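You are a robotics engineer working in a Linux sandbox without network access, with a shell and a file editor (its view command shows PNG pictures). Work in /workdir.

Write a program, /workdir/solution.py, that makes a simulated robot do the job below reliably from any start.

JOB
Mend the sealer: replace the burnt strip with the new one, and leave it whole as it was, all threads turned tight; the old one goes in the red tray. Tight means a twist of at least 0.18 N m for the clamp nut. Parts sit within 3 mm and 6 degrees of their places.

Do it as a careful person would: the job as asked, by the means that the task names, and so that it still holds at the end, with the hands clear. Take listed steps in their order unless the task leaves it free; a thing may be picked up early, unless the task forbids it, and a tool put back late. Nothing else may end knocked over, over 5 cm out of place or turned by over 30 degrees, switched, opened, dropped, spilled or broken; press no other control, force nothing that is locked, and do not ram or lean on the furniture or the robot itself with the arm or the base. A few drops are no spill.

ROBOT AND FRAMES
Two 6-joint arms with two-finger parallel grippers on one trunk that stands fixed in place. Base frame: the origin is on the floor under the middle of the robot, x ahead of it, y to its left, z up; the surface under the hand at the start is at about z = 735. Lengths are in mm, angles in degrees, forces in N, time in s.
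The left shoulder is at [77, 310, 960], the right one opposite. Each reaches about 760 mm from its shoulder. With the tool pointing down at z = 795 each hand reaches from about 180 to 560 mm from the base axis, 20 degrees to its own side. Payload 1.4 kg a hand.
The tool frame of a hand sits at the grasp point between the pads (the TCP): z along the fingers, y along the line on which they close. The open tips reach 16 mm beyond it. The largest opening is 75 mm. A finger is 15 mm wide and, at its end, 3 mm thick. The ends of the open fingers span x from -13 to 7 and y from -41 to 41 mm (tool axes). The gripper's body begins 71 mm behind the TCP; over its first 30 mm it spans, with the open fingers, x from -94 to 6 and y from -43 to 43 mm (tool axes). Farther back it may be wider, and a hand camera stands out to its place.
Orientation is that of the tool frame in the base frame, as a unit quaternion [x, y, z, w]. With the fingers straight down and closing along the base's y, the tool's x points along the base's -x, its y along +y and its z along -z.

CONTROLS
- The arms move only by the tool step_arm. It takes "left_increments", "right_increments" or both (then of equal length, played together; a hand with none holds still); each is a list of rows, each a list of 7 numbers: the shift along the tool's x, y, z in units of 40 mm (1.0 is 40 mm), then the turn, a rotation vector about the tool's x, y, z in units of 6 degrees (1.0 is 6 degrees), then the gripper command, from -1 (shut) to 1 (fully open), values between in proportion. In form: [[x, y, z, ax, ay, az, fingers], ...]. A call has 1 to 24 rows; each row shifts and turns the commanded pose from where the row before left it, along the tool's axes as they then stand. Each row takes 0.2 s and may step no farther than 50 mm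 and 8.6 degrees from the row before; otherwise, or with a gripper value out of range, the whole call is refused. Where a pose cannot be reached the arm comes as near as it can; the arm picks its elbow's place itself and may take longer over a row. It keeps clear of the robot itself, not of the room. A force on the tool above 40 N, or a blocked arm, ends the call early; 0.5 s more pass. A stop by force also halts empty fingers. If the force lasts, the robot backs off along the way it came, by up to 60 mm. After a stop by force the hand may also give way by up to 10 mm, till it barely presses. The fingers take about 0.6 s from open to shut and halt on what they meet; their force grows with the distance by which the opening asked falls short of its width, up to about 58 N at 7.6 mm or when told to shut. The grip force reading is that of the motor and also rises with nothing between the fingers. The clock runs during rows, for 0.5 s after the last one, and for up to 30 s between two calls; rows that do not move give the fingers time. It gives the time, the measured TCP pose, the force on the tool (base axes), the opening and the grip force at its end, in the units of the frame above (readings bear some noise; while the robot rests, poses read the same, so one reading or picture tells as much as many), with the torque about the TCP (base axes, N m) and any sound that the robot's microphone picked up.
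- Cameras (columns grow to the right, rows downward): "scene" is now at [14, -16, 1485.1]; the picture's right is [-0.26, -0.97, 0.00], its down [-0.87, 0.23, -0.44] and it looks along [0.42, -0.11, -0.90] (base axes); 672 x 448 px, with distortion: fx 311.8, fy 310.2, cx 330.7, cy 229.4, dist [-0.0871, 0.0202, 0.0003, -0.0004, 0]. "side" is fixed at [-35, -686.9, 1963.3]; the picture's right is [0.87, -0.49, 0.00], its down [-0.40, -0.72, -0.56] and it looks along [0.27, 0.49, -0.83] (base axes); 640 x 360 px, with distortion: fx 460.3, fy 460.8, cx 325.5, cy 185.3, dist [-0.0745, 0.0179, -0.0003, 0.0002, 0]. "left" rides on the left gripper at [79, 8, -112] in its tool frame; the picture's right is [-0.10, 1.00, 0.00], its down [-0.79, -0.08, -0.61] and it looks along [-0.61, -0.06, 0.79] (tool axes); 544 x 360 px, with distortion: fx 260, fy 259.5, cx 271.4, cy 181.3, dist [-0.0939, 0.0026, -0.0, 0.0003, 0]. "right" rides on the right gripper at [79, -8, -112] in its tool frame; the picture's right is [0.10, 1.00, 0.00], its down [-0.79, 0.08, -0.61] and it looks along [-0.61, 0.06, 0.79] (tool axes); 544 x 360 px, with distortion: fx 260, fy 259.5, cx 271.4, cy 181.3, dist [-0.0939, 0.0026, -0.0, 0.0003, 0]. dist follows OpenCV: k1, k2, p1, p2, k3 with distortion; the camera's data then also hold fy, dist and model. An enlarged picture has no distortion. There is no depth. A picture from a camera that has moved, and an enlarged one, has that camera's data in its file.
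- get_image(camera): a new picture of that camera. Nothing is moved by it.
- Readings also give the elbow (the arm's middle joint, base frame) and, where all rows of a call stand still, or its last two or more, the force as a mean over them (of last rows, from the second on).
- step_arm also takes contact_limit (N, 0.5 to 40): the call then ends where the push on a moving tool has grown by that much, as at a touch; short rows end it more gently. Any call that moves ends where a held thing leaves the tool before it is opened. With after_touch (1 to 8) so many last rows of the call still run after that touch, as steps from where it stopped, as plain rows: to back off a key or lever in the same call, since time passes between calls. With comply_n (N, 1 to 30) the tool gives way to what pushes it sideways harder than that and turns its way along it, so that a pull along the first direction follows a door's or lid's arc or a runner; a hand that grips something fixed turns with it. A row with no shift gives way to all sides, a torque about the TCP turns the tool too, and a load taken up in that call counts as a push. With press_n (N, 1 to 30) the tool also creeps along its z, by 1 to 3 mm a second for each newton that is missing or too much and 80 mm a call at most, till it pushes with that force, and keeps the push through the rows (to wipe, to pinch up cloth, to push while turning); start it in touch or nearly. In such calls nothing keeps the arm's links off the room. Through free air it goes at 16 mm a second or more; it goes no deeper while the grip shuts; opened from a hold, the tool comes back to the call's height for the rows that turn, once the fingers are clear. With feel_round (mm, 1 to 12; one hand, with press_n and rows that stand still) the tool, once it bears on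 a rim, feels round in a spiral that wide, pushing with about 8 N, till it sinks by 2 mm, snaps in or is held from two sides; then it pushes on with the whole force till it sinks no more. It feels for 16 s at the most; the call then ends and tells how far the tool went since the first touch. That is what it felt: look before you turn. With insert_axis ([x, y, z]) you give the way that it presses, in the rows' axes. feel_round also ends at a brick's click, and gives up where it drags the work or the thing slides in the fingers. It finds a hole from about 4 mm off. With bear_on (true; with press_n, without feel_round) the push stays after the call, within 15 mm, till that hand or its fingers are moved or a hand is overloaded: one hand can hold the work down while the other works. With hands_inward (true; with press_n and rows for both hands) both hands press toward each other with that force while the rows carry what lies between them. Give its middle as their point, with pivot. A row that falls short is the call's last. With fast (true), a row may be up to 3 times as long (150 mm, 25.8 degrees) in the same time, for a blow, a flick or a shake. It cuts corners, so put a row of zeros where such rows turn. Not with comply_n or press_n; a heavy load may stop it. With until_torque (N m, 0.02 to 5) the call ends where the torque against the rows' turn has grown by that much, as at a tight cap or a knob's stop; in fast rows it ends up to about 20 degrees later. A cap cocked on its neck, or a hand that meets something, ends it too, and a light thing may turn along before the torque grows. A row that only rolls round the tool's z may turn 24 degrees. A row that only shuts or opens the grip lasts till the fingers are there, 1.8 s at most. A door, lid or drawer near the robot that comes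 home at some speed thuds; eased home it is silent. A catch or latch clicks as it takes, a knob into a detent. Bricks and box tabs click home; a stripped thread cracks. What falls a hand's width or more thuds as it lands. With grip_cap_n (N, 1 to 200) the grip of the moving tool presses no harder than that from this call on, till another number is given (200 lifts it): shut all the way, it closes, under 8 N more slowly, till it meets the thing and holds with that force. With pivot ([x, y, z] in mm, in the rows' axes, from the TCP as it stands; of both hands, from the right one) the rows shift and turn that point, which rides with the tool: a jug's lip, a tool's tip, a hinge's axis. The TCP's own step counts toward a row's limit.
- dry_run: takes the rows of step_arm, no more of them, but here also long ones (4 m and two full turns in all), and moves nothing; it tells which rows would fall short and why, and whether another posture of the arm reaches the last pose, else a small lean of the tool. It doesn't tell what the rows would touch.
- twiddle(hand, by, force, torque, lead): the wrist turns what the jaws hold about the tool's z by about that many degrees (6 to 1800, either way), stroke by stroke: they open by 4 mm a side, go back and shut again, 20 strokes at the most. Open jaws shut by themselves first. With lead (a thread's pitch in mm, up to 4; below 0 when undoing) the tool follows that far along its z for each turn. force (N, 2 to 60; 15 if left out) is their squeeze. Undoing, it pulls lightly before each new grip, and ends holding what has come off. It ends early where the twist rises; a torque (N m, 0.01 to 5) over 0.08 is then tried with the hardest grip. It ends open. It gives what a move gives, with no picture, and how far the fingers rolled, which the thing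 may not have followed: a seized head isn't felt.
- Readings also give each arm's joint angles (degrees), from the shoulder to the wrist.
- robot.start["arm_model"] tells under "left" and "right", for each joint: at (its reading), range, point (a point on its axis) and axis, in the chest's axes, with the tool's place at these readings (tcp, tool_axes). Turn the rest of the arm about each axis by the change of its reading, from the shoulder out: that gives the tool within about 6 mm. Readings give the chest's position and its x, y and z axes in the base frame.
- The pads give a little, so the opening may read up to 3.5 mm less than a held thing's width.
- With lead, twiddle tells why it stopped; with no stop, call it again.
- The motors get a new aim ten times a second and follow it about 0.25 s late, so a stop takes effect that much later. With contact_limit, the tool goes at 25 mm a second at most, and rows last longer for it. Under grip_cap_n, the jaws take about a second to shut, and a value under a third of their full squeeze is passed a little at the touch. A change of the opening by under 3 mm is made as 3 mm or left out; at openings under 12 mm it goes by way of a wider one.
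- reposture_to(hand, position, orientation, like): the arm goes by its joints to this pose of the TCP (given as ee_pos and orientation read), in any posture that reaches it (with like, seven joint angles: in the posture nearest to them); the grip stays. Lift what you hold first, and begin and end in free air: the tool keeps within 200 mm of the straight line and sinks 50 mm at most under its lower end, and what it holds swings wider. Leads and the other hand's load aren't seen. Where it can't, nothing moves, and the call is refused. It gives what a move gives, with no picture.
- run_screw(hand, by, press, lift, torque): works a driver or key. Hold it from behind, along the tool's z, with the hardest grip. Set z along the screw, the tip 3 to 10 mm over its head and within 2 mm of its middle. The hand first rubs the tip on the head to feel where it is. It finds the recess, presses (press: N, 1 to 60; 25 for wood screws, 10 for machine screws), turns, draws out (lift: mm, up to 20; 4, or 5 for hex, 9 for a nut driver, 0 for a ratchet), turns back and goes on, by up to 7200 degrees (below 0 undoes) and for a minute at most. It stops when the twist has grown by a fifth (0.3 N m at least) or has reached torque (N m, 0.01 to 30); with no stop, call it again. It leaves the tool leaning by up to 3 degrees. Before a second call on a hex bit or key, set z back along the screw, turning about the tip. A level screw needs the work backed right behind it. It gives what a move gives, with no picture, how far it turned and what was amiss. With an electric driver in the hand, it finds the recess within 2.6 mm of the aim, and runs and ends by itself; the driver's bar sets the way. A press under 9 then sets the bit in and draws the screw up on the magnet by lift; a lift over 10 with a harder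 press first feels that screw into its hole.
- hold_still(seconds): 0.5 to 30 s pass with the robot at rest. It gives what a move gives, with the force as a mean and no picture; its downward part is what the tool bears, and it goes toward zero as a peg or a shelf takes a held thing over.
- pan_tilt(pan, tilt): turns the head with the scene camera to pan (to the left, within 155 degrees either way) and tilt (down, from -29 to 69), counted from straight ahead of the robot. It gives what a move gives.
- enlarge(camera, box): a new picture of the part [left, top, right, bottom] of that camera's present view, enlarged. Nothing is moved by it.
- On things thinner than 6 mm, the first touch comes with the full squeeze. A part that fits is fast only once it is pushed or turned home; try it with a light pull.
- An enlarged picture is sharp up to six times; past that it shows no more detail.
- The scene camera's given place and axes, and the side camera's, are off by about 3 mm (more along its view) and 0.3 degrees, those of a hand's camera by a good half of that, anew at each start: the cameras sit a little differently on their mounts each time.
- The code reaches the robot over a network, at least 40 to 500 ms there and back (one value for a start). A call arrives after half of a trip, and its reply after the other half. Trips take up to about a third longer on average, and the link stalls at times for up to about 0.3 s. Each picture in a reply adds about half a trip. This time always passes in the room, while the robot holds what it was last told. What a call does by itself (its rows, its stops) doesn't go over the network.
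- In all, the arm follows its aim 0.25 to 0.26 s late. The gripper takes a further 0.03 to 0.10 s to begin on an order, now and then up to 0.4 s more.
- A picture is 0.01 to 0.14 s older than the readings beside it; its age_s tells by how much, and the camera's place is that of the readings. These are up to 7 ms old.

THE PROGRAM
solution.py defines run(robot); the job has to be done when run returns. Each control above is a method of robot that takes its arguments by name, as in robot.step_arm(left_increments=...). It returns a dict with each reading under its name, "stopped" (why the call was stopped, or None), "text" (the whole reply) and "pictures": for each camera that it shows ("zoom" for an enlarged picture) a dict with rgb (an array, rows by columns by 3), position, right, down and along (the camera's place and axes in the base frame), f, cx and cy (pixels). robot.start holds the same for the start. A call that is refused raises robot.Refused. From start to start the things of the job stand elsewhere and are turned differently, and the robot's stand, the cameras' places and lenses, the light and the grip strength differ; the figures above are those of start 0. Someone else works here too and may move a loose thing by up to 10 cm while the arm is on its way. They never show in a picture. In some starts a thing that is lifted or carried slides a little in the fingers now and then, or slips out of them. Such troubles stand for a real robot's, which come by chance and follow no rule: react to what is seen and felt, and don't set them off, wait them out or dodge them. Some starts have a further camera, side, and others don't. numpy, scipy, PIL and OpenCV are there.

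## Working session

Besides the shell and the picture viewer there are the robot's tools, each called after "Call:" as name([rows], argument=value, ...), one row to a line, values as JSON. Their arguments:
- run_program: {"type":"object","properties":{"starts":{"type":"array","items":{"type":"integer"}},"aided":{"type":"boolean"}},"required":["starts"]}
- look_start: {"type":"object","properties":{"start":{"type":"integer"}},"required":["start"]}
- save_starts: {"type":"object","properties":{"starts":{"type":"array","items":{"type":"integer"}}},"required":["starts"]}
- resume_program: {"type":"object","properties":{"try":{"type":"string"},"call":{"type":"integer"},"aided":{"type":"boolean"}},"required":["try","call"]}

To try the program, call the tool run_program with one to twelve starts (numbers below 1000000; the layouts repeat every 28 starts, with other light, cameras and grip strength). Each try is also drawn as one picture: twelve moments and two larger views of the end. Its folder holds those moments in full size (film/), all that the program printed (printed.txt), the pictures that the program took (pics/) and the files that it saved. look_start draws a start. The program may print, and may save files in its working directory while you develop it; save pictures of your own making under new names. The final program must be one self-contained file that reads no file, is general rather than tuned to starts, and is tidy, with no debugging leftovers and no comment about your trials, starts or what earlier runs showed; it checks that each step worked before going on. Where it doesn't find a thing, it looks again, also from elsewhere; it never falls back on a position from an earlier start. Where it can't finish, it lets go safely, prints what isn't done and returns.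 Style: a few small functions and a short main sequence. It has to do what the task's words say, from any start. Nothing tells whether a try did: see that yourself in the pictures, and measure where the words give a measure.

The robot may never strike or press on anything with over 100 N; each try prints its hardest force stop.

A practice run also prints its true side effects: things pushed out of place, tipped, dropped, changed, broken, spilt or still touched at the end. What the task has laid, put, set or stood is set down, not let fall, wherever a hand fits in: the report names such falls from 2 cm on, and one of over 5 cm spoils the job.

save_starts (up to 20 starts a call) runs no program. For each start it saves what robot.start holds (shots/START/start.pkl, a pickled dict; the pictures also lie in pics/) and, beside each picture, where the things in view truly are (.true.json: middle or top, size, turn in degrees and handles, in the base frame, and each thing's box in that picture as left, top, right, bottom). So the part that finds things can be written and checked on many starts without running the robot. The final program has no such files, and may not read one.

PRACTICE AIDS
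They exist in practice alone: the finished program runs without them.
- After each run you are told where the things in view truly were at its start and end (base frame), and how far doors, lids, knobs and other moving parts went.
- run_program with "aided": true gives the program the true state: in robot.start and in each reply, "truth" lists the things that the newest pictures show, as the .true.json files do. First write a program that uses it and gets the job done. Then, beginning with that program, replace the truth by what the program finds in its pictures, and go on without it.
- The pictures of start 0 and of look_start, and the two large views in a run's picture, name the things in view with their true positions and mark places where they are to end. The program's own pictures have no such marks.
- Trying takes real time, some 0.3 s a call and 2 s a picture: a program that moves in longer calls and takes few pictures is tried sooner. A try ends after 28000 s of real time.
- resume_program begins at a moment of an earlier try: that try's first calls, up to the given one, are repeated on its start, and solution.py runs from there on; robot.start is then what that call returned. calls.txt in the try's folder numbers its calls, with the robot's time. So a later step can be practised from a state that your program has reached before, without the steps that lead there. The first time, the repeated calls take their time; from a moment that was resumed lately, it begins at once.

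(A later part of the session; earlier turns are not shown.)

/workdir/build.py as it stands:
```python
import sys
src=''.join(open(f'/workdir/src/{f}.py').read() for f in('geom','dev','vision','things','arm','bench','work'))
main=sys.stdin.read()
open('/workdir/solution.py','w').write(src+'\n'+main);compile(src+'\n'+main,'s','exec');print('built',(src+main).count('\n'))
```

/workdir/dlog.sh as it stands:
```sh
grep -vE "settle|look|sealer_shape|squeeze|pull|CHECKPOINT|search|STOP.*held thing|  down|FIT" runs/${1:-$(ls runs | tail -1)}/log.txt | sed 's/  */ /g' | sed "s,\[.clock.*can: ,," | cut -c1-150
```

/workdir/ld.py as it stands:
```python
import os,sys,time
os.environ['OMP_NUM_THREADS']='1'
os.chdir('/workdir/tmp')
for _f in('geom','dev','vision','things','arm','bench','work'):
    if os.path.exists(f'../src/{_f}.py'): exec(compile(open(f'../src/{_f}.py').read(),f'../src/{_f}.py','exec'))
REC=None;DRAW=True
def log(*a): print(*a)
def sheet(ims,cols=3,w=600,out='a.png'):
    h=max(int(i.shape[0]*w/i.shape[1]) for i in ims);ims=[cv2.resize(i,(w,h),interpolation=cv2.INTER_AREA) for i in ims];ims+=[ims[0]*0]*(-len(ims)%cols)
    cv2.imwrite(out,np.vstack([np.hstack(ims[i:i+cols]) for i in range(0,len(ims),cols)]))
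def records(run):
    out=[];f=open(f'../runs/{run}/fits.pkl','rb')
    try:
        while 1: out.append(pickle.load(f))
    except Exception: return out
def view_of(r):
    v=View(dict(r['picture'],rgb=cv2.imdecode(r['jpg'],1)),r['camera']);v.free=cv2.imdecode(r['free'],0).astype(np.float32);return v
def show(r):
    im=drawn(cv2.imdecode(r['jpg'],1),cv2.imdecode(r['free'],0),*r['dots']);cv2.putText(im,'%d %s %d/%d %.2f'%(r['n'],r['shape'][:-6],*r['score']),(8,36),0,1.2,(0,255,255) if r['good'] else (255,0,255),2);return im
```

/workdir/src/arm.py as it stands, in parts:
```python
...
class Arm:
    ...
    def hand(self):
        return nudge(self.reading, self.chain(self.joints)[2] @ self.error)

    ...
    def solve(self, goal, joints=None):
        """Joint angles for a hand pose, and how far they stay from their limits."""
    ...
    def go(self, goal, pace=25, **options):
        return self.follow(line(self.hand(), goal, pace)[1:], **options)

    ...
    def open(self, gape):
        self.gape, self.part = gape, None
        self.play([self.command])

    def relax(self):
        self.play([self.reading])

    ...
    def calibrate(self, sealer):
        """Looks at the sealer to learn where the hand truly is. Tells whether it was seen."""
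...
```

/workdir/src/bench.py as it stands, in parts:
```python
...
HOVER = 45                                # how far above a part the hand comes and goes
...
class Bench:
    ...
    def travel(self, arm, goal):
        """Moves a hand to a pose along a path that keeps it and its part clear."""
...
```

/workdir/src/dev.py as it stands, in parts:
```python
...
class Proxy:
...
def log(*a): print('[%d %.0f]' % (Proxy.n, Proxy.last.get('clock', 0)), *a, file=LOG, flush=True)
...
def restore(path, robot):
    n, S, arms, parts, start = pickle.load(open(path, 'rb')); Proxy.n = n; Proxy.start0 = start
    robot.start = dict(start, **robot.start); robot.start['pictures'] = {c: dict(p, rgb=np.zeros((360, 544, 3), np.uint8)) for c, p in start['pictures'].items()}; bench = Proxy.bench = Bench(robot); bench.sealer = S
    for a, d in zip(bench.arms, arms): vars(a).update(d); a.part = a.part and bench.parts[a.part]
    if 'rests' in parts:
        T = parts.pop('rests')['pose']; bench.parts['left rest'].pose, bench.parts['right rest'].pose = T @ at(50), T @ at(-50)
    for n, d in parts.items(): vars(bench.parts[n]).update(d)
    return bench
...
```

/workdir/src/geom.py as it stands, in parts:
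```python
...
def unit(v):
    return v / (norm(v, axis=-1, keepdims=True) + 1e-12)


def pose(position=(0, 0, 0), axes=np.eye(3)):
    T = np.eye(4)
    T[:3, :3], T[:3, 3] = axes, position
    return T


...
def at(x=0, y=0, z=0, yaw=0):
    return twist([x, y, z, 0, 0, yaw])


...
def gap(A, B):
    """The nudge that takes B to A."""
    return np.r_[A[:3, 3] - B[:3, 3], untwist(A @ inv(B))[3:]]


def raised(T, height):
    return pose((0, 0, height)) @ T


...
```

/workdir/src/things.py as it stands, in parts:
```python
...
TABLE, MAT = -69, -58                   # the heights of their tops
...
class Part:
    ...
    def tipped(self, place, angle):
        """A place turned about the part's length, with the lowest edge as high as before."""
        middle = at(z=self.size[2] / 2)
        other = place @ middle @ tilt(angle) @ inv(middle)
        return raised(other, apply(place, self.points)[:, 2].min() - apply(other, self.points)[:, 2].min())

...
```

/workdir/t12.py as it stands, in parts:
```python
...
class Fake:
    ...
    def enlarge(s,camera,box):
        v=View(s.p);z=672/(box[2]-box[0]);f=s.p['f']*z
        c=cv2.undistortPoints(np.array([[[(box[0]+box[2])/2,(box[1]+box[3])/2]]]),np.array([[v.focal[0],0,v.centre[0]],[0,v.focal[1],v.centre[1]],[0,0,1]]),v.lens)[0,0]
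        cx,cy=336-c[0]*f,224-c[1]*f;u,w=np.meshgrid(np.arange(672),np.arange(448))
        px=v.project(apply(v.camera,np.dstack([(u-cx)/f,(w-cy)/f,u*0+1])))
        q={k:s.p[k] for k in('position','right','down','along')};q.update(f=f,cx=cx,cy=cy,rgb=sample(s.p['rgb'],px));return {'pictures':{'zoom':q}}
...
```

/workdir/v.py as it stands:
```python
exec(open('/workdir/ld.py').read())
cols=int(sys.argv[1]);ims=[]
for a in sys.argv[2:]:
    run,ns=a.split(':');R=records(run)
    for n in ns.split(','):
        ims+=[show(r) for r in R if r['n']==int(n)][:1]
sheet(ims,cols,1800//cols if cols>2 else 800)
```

Call:
resume_program(try="029_start781", call=350, aided=true)

```text
start 781: the program ran to its end; ended at 1109 s after 273 calls; force stops 0; side effects: none; picture: runs/032_start781/film.png
truly, at the start (base frame, mm): new strip middle [360.0, -320.0, 759.0], turned -90.0 degrees; strip cover middle [495.0, -50.0, 811.0], turned -90.0 degrees; clamp collar middle [495.0, 70.0, 813.0], turned -90.0 degrees; clamp collar middle [495.0, -170.0, 813.0], turned -90.0 degrees; clamp nut middle [495.0, 70.0, 826.0], turned -90.0 degrees; clamp nut middle [495.0, -170.0, 826.0], turned -90.0 degrees; red tray top [465.0, 280.0, 750.0], turned -90.0 degrees; scrap tray middle [465.0, 280.0, 759.0], turned -90.0 degrees; green work board middle [445.0, -50.0, 744.0], turned -90.0 degrees; bag sealer middle [512.0, -50.0, 810.0], turned -90.0 degrees
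truly, at the end (base frame, mm): new strip middle [555.0, -321.0, 751.0], turned -89.0 degrees; strip cover middle [373.0, 9.0, 753.0], turned -91.0 degrees; clamp collar middle [435.0, 152.0, 751.0], turned -1.0 degrees; clamp collar middle [436.0, -247.0, 751.0], turned 180.0 degrees; clamp nut middle [494.0, 151.0, 753.0], turned -1.0 degrees; clamp nut middle [496.0, -251.0, 753.0], turned -15.0 degrees; burnt strip middle [465.0, 280.0, 755.0], turned 0.0 degrees; red tray top [465.0, 280.0, 750.0], turned -90.0 degrees; bag sealer middle [512.0, -50.0, 810.0], turned -90.0 degrees; green work board middle [445.0, -50.0, 744.0], turned -90.0 degrees; scrap tray middle [465.0, 280.0, 759.0], turned -90.0 degrees; sealer leaflet middle [720.0, -50.0, 868.0], turned -90.0 degrees
```

```bash
cd /workdir; bash dlog.sh 032_start781 | sed 's/new strip //;s/ERR.*TRUE/T/' | head -150
```

```text
[350 588] tip at [ 49.52 -309.47 -48.94] 91 [-0.92 -0.02 0.39]
[354 595] tipped [-0.64 -1.02 -4.23 0.24 0.53 -0.25] [-0.8 -0.7 1.7]
[358 601] DROPPED tip True
[362 606] surveyed [ 55.49 -282.1 -58. 0. 0. 86. ] T [ 58. -281. -58.] yaw -94.0 tilt 0
[362 606] MOVE seat right [ 55.49 -282.1 ] 86 0 [0. 0.] 90 True -30.0 [0. 0.]
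[365 611] found [ 58.23 -281.84 -58.71] 86 0 1 False T [ 58. -281. -58.] yaw -94.0 tilt 0
[368 618] found [ 59.14 -281.34 -58.76] 86 0 1 False T [ 58. -281. -58.] yaw -94.0 tilt 0
[377 633] hold [ 0.13 0.43 1.32 0.46 0.15 -0. ] T [ 53. -280. -20.] yaw -94.0 tilt 1
[377 633] PATHS [np.float64(6.5), 0]
[379 638] DROPPED 0.8 0
[386 647] surveyed [-100.15 -81.82 -58. 0. 0. 86. ] T [-103. -80. -56.] yaw -93.0 tilt 90
[386 647] MOVE seat right [-100.15 -81.82] 86 0 [0. 0.] 90 True -30.0 [0. 0.]
[390 653] found [-107.78 -79.95 -47.73] 87 90 1 False T [-103. -80. -56.] yaw -93.0 tilt 90
[390 653] MISHAP the has been moved
[397 668] top right 1 False
[397 668] TURN right [-107.78 -79.95] 87 90 True -30.0 [ 0. 20.]
[400 672] found [-108.05 -79.49 -47.73] 87 90 1 False T [-103. -80. -56.] yaw -93.0 tilt 90
[403 679] found [-107.77 -78.73 -47.67] 87 90 1 False T [-103. -80. -56.] yaw -93.0 tilt 90
[409 691] hold [ 0.61 0.89 -0.07 90.33 -14.97 14.94] T [-105. -80. -13.] yaw -93.0 tilt 90
[409 691] tip at [ 49.44 -330.64 -49.12] 75 [-0.72 0.33 0.62]
[413 700] tipped [-0.68 0.85 -3.42 0.01 0.45 -0.11] [-2.3 0.4 1.8]
[421 710] surveyed [ 41.46 -298.08 -58. 0. 0. 90. ] T [ 47. -298. -58.] yaw -90.0 tilt 180
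[421 710] MOVE seat right [ 41.46 -298.08] 90 0 [0. 0.] 90 True -30.0 [0. 0.]
[425 715] found [ 45.82 -299.55 -47.23] 90 -180 0 False T [ 47. -298. -58.] yaw -90.0 tilt 180
[425 715] MISHAP the has been moved
[429 728] TURN right [ 45.82 -299.55] -90 180 True -30.0 [ 0. 20.]
[433 734] found [ 46.73 -304.41 -47.02] -90 180 1 False T [ 47. -298. -58.] yaw -90.0 tilt 180
[437 744] found [ 47.08 -305.18 -46.45] -90 180 1 False T [ 47. -298. -58.] yaw -90.0 tilt 180
[441 756] hold [ 0.32 0.07 2.31 -176.8 -0.02 -33.71] T [ 44. -298. -20.] yaw -90.0 tilt 179
[441 756] tip at [ 50.88 -248.95 -50.25] -71 [-0.83 -0.37 0.42]
[445 763] tipped [ 0.69 0.48 -2.54 0.03 0.3 0.07] [-0.9 0.8 2.2]
[453 773] surveyed [ 61.51 -272.11 -58. 0. 0. 90. ] T [ 64. -272. -58.] yaw -89.0 tilt 180
[453 773] MOVE seat right [ 61.51 -272.11] 90 0 [0. 0.] 90 True -30.0 [0. 0.]
[457 779] found [ 62.8 -273.04 -46.99] 91 180 0 False T [ 64. -272. -58.] yaw -89.0 tilt 180
[457 779] MISHAP the has been moved
[461 792] TURN right [ 62.8 -273.04] -89 -180 True -30.0 [ 0. 20.]
[464 797] found [ 63.15 -278.65 -45.91] -89 -180 0 False T [ 64. -272. -58.] yaw -89.0 tilt 180
[467 807] found [ 63.12 -279.51 -46.2 ] -89 -180 2 False T [ 64. -272. -58.] yaw -89.0 tilt 180
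[472 820] hold [ 0.05 0.05 0.81 -176.89 0.06 -32.76] T [ 62. -272. -20.] yaw -89.0 tilt 179
[472 820] tip at [ 49.74 -249.76 -49.65] -71 [-0.83 -0.36 0.43]
[476 827] tipped [ 0.57 -0.72 -3.35 -0.1 0.2 0.02] [-0.6 0.6 -0.1]
[484 836] surveyed [ 61.5 -274.11 -58. 0. 0. 90. ] T [ 66. -274. -58.] yaw -90.0 tilt 180
[484 836] MOVE seat right [ 61.5 -274.11] 90 0 [0. 0.] 90 True -30.0 [0. 0.]
[488 842] found [ 64.7 -275.21 -46.76] 91 -180 0 False T [ 66. -274. -58.] yaw -90.0 tilt 180
[488 842] MISHAP the has been moved
[492 855] TURN right [ 64.7 -275.21] -89 180 True -30.0 [ 0. 20.]
[492 855] PATHS [93, 0]
[497 862] found [ 65.2 -280.5 -46.42] -90 180 0 False T [ 66. -274. -58.] yaw -90.0 tilt 180
[500 871] found [ 64.71 -280.44 -45.73] -89 180 2 False T [ 66. -274. -58.] yaw -90.0 tilt 180
[504 883] hold [ -0.72 0.06 0.89 -176.9 0.05 -33. ] T [ 64. -273. -21.] yaw -90.0 tilt 179
[504 883] tip at [ 50.04 -250.45 -49.81] -71 [-0.83 -0.36 0.42]
[508 890] tipped [ 0.74 0.82 -2.94 0.16 0.06 0.05] [-0.7 0.2 3.4]
[516 899] surveyed [ 61.51 -272.11 -58. 0. 0. 90. ] T [ 66. -272. -58.] yaw -89.0 tilt 180
[516 899] MOVE seat right [ 61.51 -272.11] 90 0 [0. 0.] 90 True -30.0 [0. 0.]
[520 906] found [ 64.52 -273.47 -46.18] 91 180 1 False T [ 66. -272. -58.] yaw -89.0 tilt 180
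[520 906] MISHAP the has been moved
[524 919] TURN right [ 64.52 -273.47] -89 -180 True -30.0 [ 0. 20.]
[524 919] PATHS [93, 0]
[529 926] found [ 65.44 -277.91 -44.22] -89 -180 0 False T [ 66. -272. -58.] yaw -89.0 tilt 180
[532 935] found [ 64.85 -279.44 -45.44] -89 -180 1 False T [ 66. -272. -58.] yaw -89.0 tilt 180
[536 948] hold [ -0.08 0.1 4.35 176.87 -0.02 33.27] T [ 60. -271. -19.] yaw -89.0 tilt 179
[536 948] tip at [ 52.7 -248.59 -51.21] -71 [-0.83 -0.36 0.42]
[540 954] tipped [ 1.41 -0.55 -1.45 -0.09 -0.47 -0.02] [-1.4 0.6 3.3]
[548 964] surveyed [ 63.5 -276.12 -58. 0. 0. 90. ] T [ 68. -274. -58.] yaw -91.0 tilt 180
[548 964] MOVE seat right [ 63.5 -276.12] 90 0 [0. 0.] 90 True -30.0 [0. 0.]
[552 970] found [ 66.56 -274.99 -46.85] 89 180 0 False T [ 68. -274. -58.] yaw -91.0 tilt 180
[552 970] MISHAP the has been moved
[556 984] TURN right [ 66.56 -274.99] -91 -180 True -30.0 [ 0. 20.]
[556 984] PATHS [93, 0]
[560 990] found [ 66.44 -280.35 -45.74] -91 -180 0 False T [ 68. -274. -58.] yaw -91.0 tilt 180
[564 1001] found [ 66.26 -281.19 -46.78] -91 -180 2 False T [ 68. -274. -58.] yaw -91.0 tilt 180
[573 1018] hold [ 1.36 0.11 -0.68 -176.6 0.14 -32.76] T [ 65. -273. -18.] yaw -91.0 tilt 180
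[573 1018] tip at [ 48.05 -249.07 -48.85] -71 [-0.83 -0.36 0.43]
[577 1024] tipped [ 0.7 -0.95 -3.77 -0.12 0.24 -0.04] [-0.9 -0.8 1.6]
[585 1034] surveyed [ 61.5 -274.11 -58. 0. 0. 90. ] T [ 66. -274. -58.] yaw -89.0 tilt 180
[585 1034] MOVE seat right [ 61.5 -274.11] 90 0 [0. 0.] 90 True -30.0 [0. 0.]
[588 1040] found [ 72. -277.01 -44.28] 90 180 1 False T [ 66. -274. -58.] yaw -89.0 tilt 180
[588 1040] MISHAP the has been moved
[592 1054] TURN right [ 72. -277.01] -90 -180 True -30.0 [ 0. 20.]
[592 1054] PATHS [93, 0]
[596 1061] found [ 72.46 -282.57 -42.87] -90 -180 0 False T [ 66. -274. -58.] yaw -89.0 tilt 180
[599 1070] found [ 71.96 -283.2 -43.3 ] -90 -180 1 False T [ 66. -274. -58.] yaw -89.0 tilt 180
[608 1086] hold [ 1.46 0.13 1.85 -176.8 0.1 -32.36] T [ 63. -274. -17.] yaw -89.0 tilt 179
[608 1086] tip at [ 50.13 -248.07 -49.94] -71 [-0.83 -0.35 0.43]
[612 1092] tipped [ 1.95 -0.29 -0.25 -0.26 -0.5 0.01] [-1.5 0. 2.4]
[620 1102] surveyed [ 55.51 -272.1 -58. 0. 0. 90. ] T [ 60. -271. -58.] yaw -89.0 tilt 180
[620 1102] MOVE seat right [ 55.51 -272.1 ] 90 0 [0. 0.] 90 True -30.0 [0. 0.]
[623 1108] found [ 66.43 -274.21 -44.48] 90 -180 0 False T [ 60. -271. -58.] yaw -89.0 tilt 180
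[623 1108] MISHAP the has been moved
[623 1108] CRASH Traceback (most recent call last):
 File "solution.py", line 1446, in run
 while todo: move(bench,part.name,where)
 ~~~~^^^^^^^^^^^^^^^^^^^^^^^
 File "solution.py", line 1366, in move
 raise Failed(f'the {name} could not be brought to its place')
<run_path>.Failed: the could not be brought to its place
```

```bash
cd /workdir && export OMP_NUM_THREADS=1; python3 v.py 2 032_start781:397,396 031_start781:413; ls runs/032_start781/film | head -20
```

```text
00_588s.png
01_638s.png
02_647s.png
03_710s.png
04_773s.png
05_815s.png
06_881s.png
07_899s.png
08_964s.png
09_1035s.png
10_1091s.png
11_1109s.png
```

View /workdir/tmp/a.png

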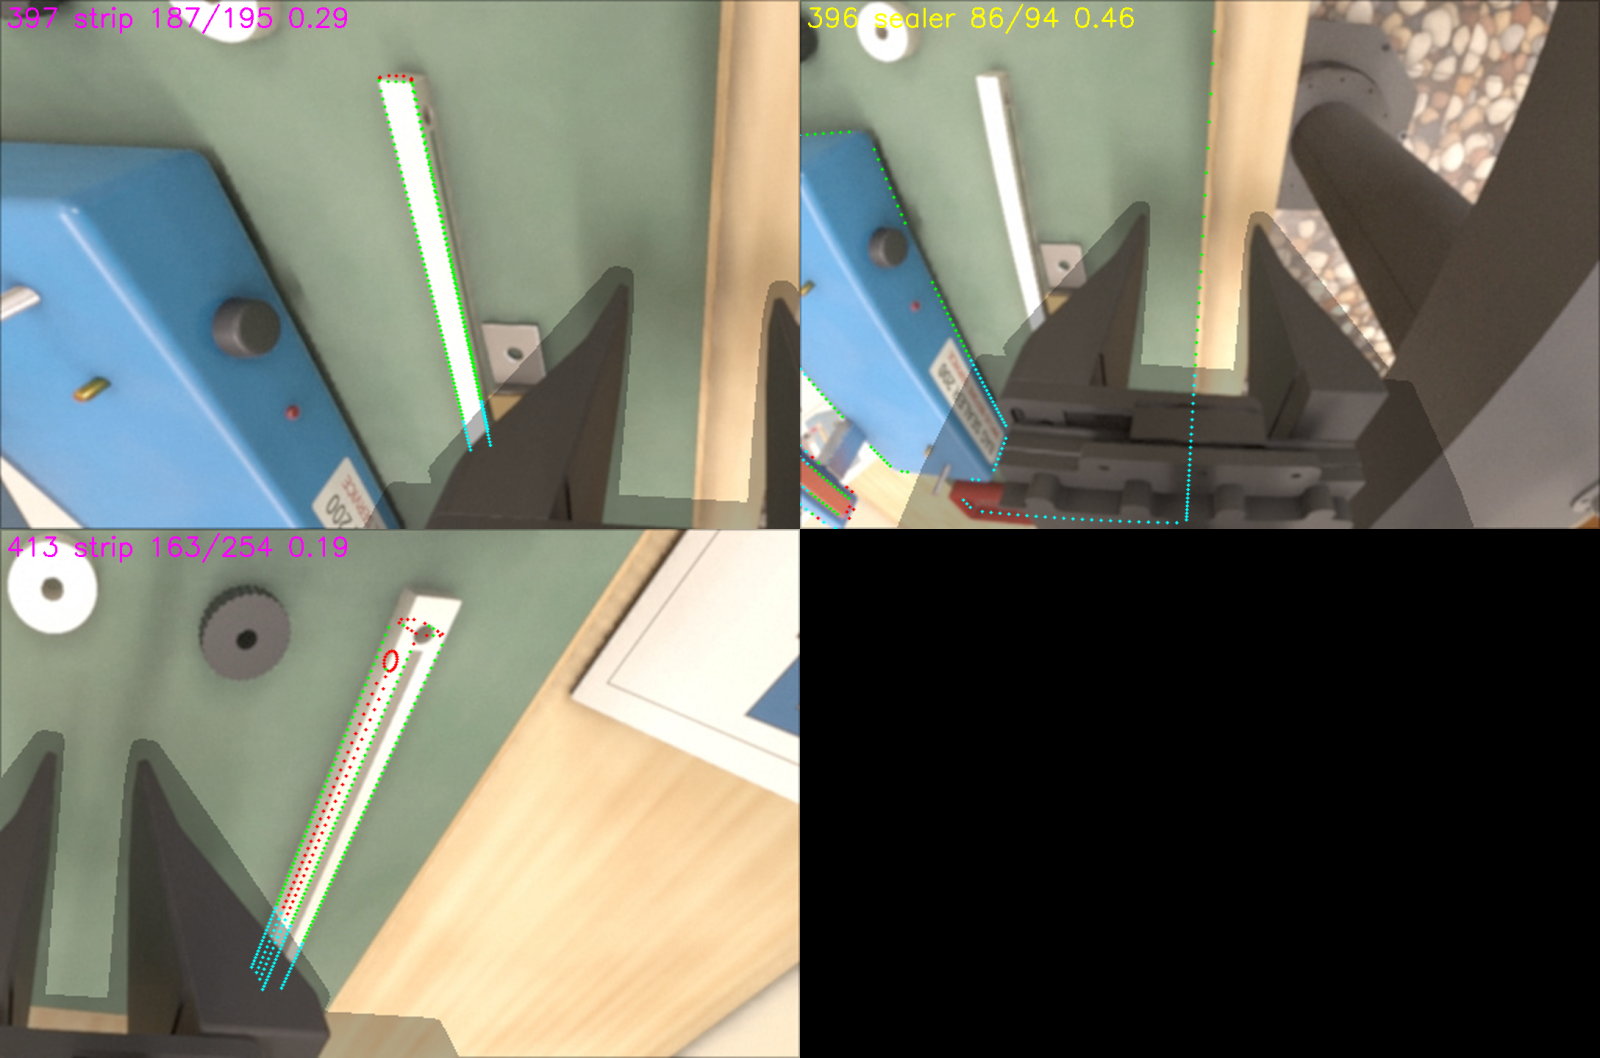

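```bash
cd /workdir && cat > tmp/m.txt <<'EOF'
def run(robot):
    robot=Proxy(robot);bench=restore('/workdir/runs/029_start781/ck_350.pkl',robot);arm=bench.arms[1];part=arm.part;S=bench.sealer
    ims=[]
    def snap(tag):
        p=robot.enlarge(camera='right',box=[150,90,400,256])['pictures']['zoom'];ims.append(p['rgb'][...,::-1].copy())
        t=[t for t in Proxy.truth if t['name']=='new strip'];log(tag,t and (np.array(t[0]['centre'])-S[:3,3].round(),t[0]['tilt']),gap(arm.hand(),S)[:3],arm.hand()[:3,2],arm.force,arm.opening)
    spot=S@at(50,-280,MAT,90)
    for angle in 66,-66:
        place=part.tipped(spot,angle);hand=place@inv(arm.hold)
        if arm.solve(hand)[1]>5: break
    bench.travel(arm, raised(hand, HOVER));snap('over')
    log(arm.calibrate(S))
    arm.go(raised(hand, 12), pace=12);snap('12')
    arm.go(raised(hand, -3), pace=4, free=False);snap('down')
    arm.relax();snap('relax')
    arm.open(arm.opening + 12);snap('open')
    arm.go(pose(unit(hand[:3, 2] * [1, 1, 0]) * 28) @ arm.hand(), pace=5, free=False);snap('back')
    cv2.imwrite('seq.png',np.vstack([np.hstack(ims[:3]),np.hstack(ims[3:])]))
EOF
python3 build.py < tmp/m.txt
```

```text
built 1425
```

Call:
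resume_program(try="029_start781", call=350, aided=true)

```text
start 781: the program ran to its end; ended at 600 s after 13 calls; force stops 0; side effects: none; picture: runs/033_start781/film.png
truly, at the start (base frame, mm): new strip middle [360.0, -320.0, 759.0], turned -90.0 degrees; strip cover middle [495.0, -50.0, 811.0], turned -90.0 degrees; clamp collar middle [495.0, 70.0, 813.0], turned -90.0 degrees; clamp collar middle [495.0, -170.0, 813.0], turned -90.0 degrees; clamp nut middle [495.0, 70.0, 826.0], turned -90.0 degrees; clamp nut middle [495.0, -170.0, 826.0], turned -90.0 degrees; red tray top [465.0, 280.0, 750.0], turned -90.0 degrees; scrap tray middle [465.0, 280.0, 759.0], turned -90.0 degrees; green work board middle [445.0, -50.0, 744.0], turned -90.0 degrees; bag sealer middle [512.0, -50.0, 810.0], turned -90.0 degrees
truly, at the end (base frame, mm): new strip middle [557.0, -329.0, 751.0], turned -88.0 degrees; strip cover middle [375.0, 9.0, 753.0], turned -90.0 degrees; clamp collar middle [435.0, 152.0, 751.0], turned -1.0 degrees; clamp collar middle [436.0, -247.0, 751.0], turned 180.0 degrees; clamp nut middle [494.0, 151.0, 753.0], turned -1.0 degrees; clamp nut middle [496.0, -251.0, 753.0], turned -15.0 degrees; burnt strip middle [465.0, 280.0, 755.0], turned 0.0 degrees; red tray top [465.0, 280.0, 750.0], turned -90.0 degrees; bag sealer middle [512.0, -50.0, 810.0], turned -90.0 degrees; green work board middle [445.0, -50.0, 744.0], turned -90.0 degrees; scrap tray middle [465.0, 280.0, 759.0], turned -90.0 degrees; sealer leaflet middle [720.0, -50.0, 868.0], turned -90.0 degrees
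```

```bash
cd /workdir && cut -c1-200 runs/033_start781/log.txt
```

```text
[352 591] over (array([  47., -282.,    3.]), 68) [  47.94 -310.6    -7.65] [-0.91 -0.02  0.41] [-1.8  1.5  2.4] 13.1
[353 591]    FIT sealer_shape BAD 6 6 1.0
[353 591]    FIT sealer_shape BAD 5 5 1.0
[353 591] False
[355 594] 12 (array([  49., -281.,  -28.]), 68) [  48.61 -310.52  -39.23] [-0.92 -0.02  0.4 ] [-0.7 -1.7  3.4] 13.1
[357 596] down (array([  49., -281.,  -43.]), 68) [  49.07 -310.29  -53.39] [-0.92 -0.02  0.4 ] [-1.2  0.   2.9] 13.1
[359 597] relax (array([  49., -281.,  -43.]), 68) [  49.19 -310.12  -53.29] [-0.92 -0.02  0.4 ] [-0.6 -0.6  2.2] 13.1
[361 598] open (array([  60., -280.,  -49.]), 0) [  51.24 -310.43  -48.85] [-0.92 -0.02  0.38] [-0.9 -0.5  1.9] 25.2
[363 600] back (array([  60., -280.,  -49.]), 0) [  25.55 -310.7   -46.68] [-0.93 -0.03  0.37] [ 1.8  0.6 -0.9] 25.2
```

View /workdir/runs/033_start781/seq.png

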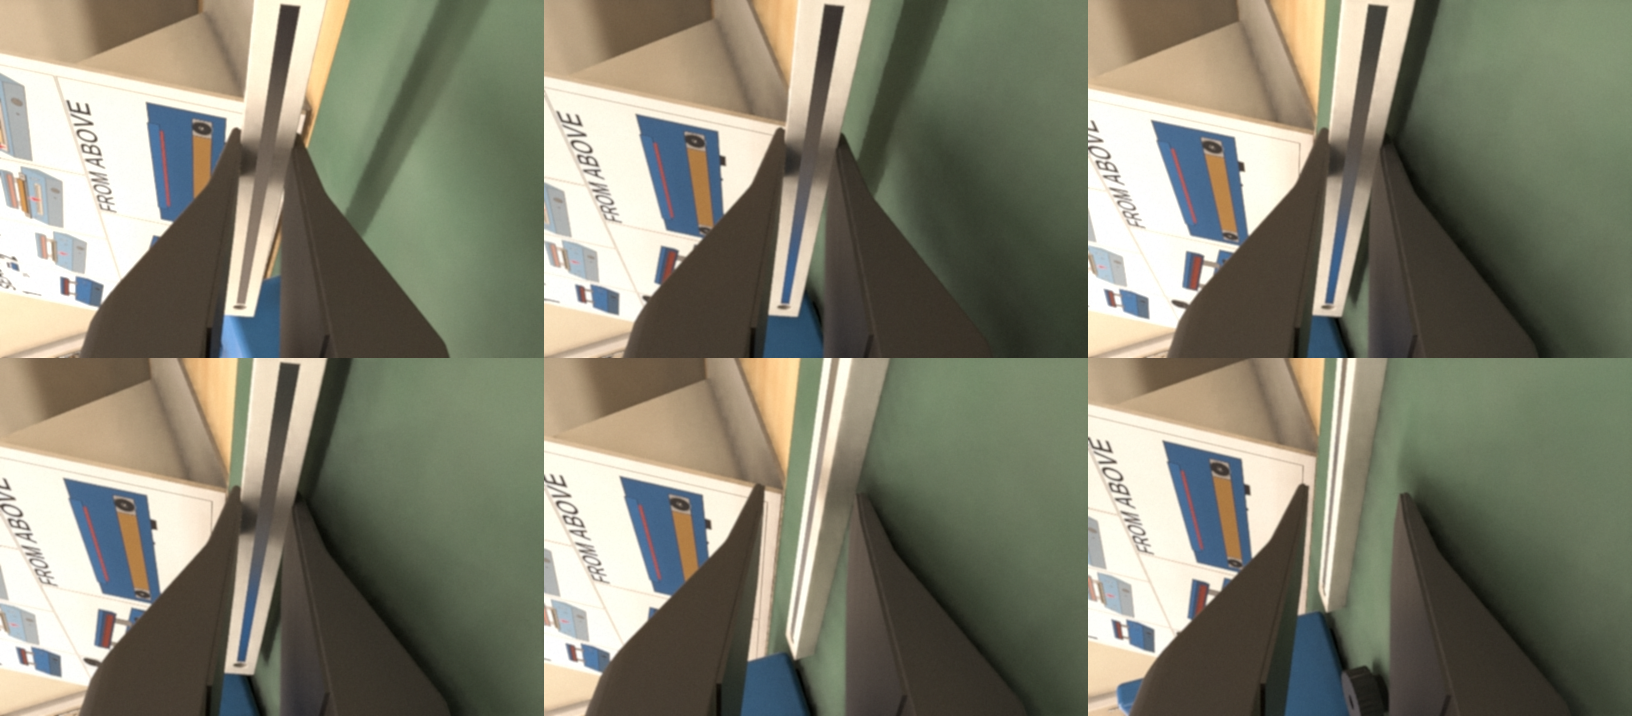

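```bash
cd /workdir && wc -l src/*.py
```

```text
  244 src/arm.py
  253 src/bench.py
   58 src/dev.py
   97 src/geom.py
    6 src/head.py
  138 src/oldvis.py
  146 src/things.py
  237 src/vision.py
  372 src/work.py
 1551 total
```

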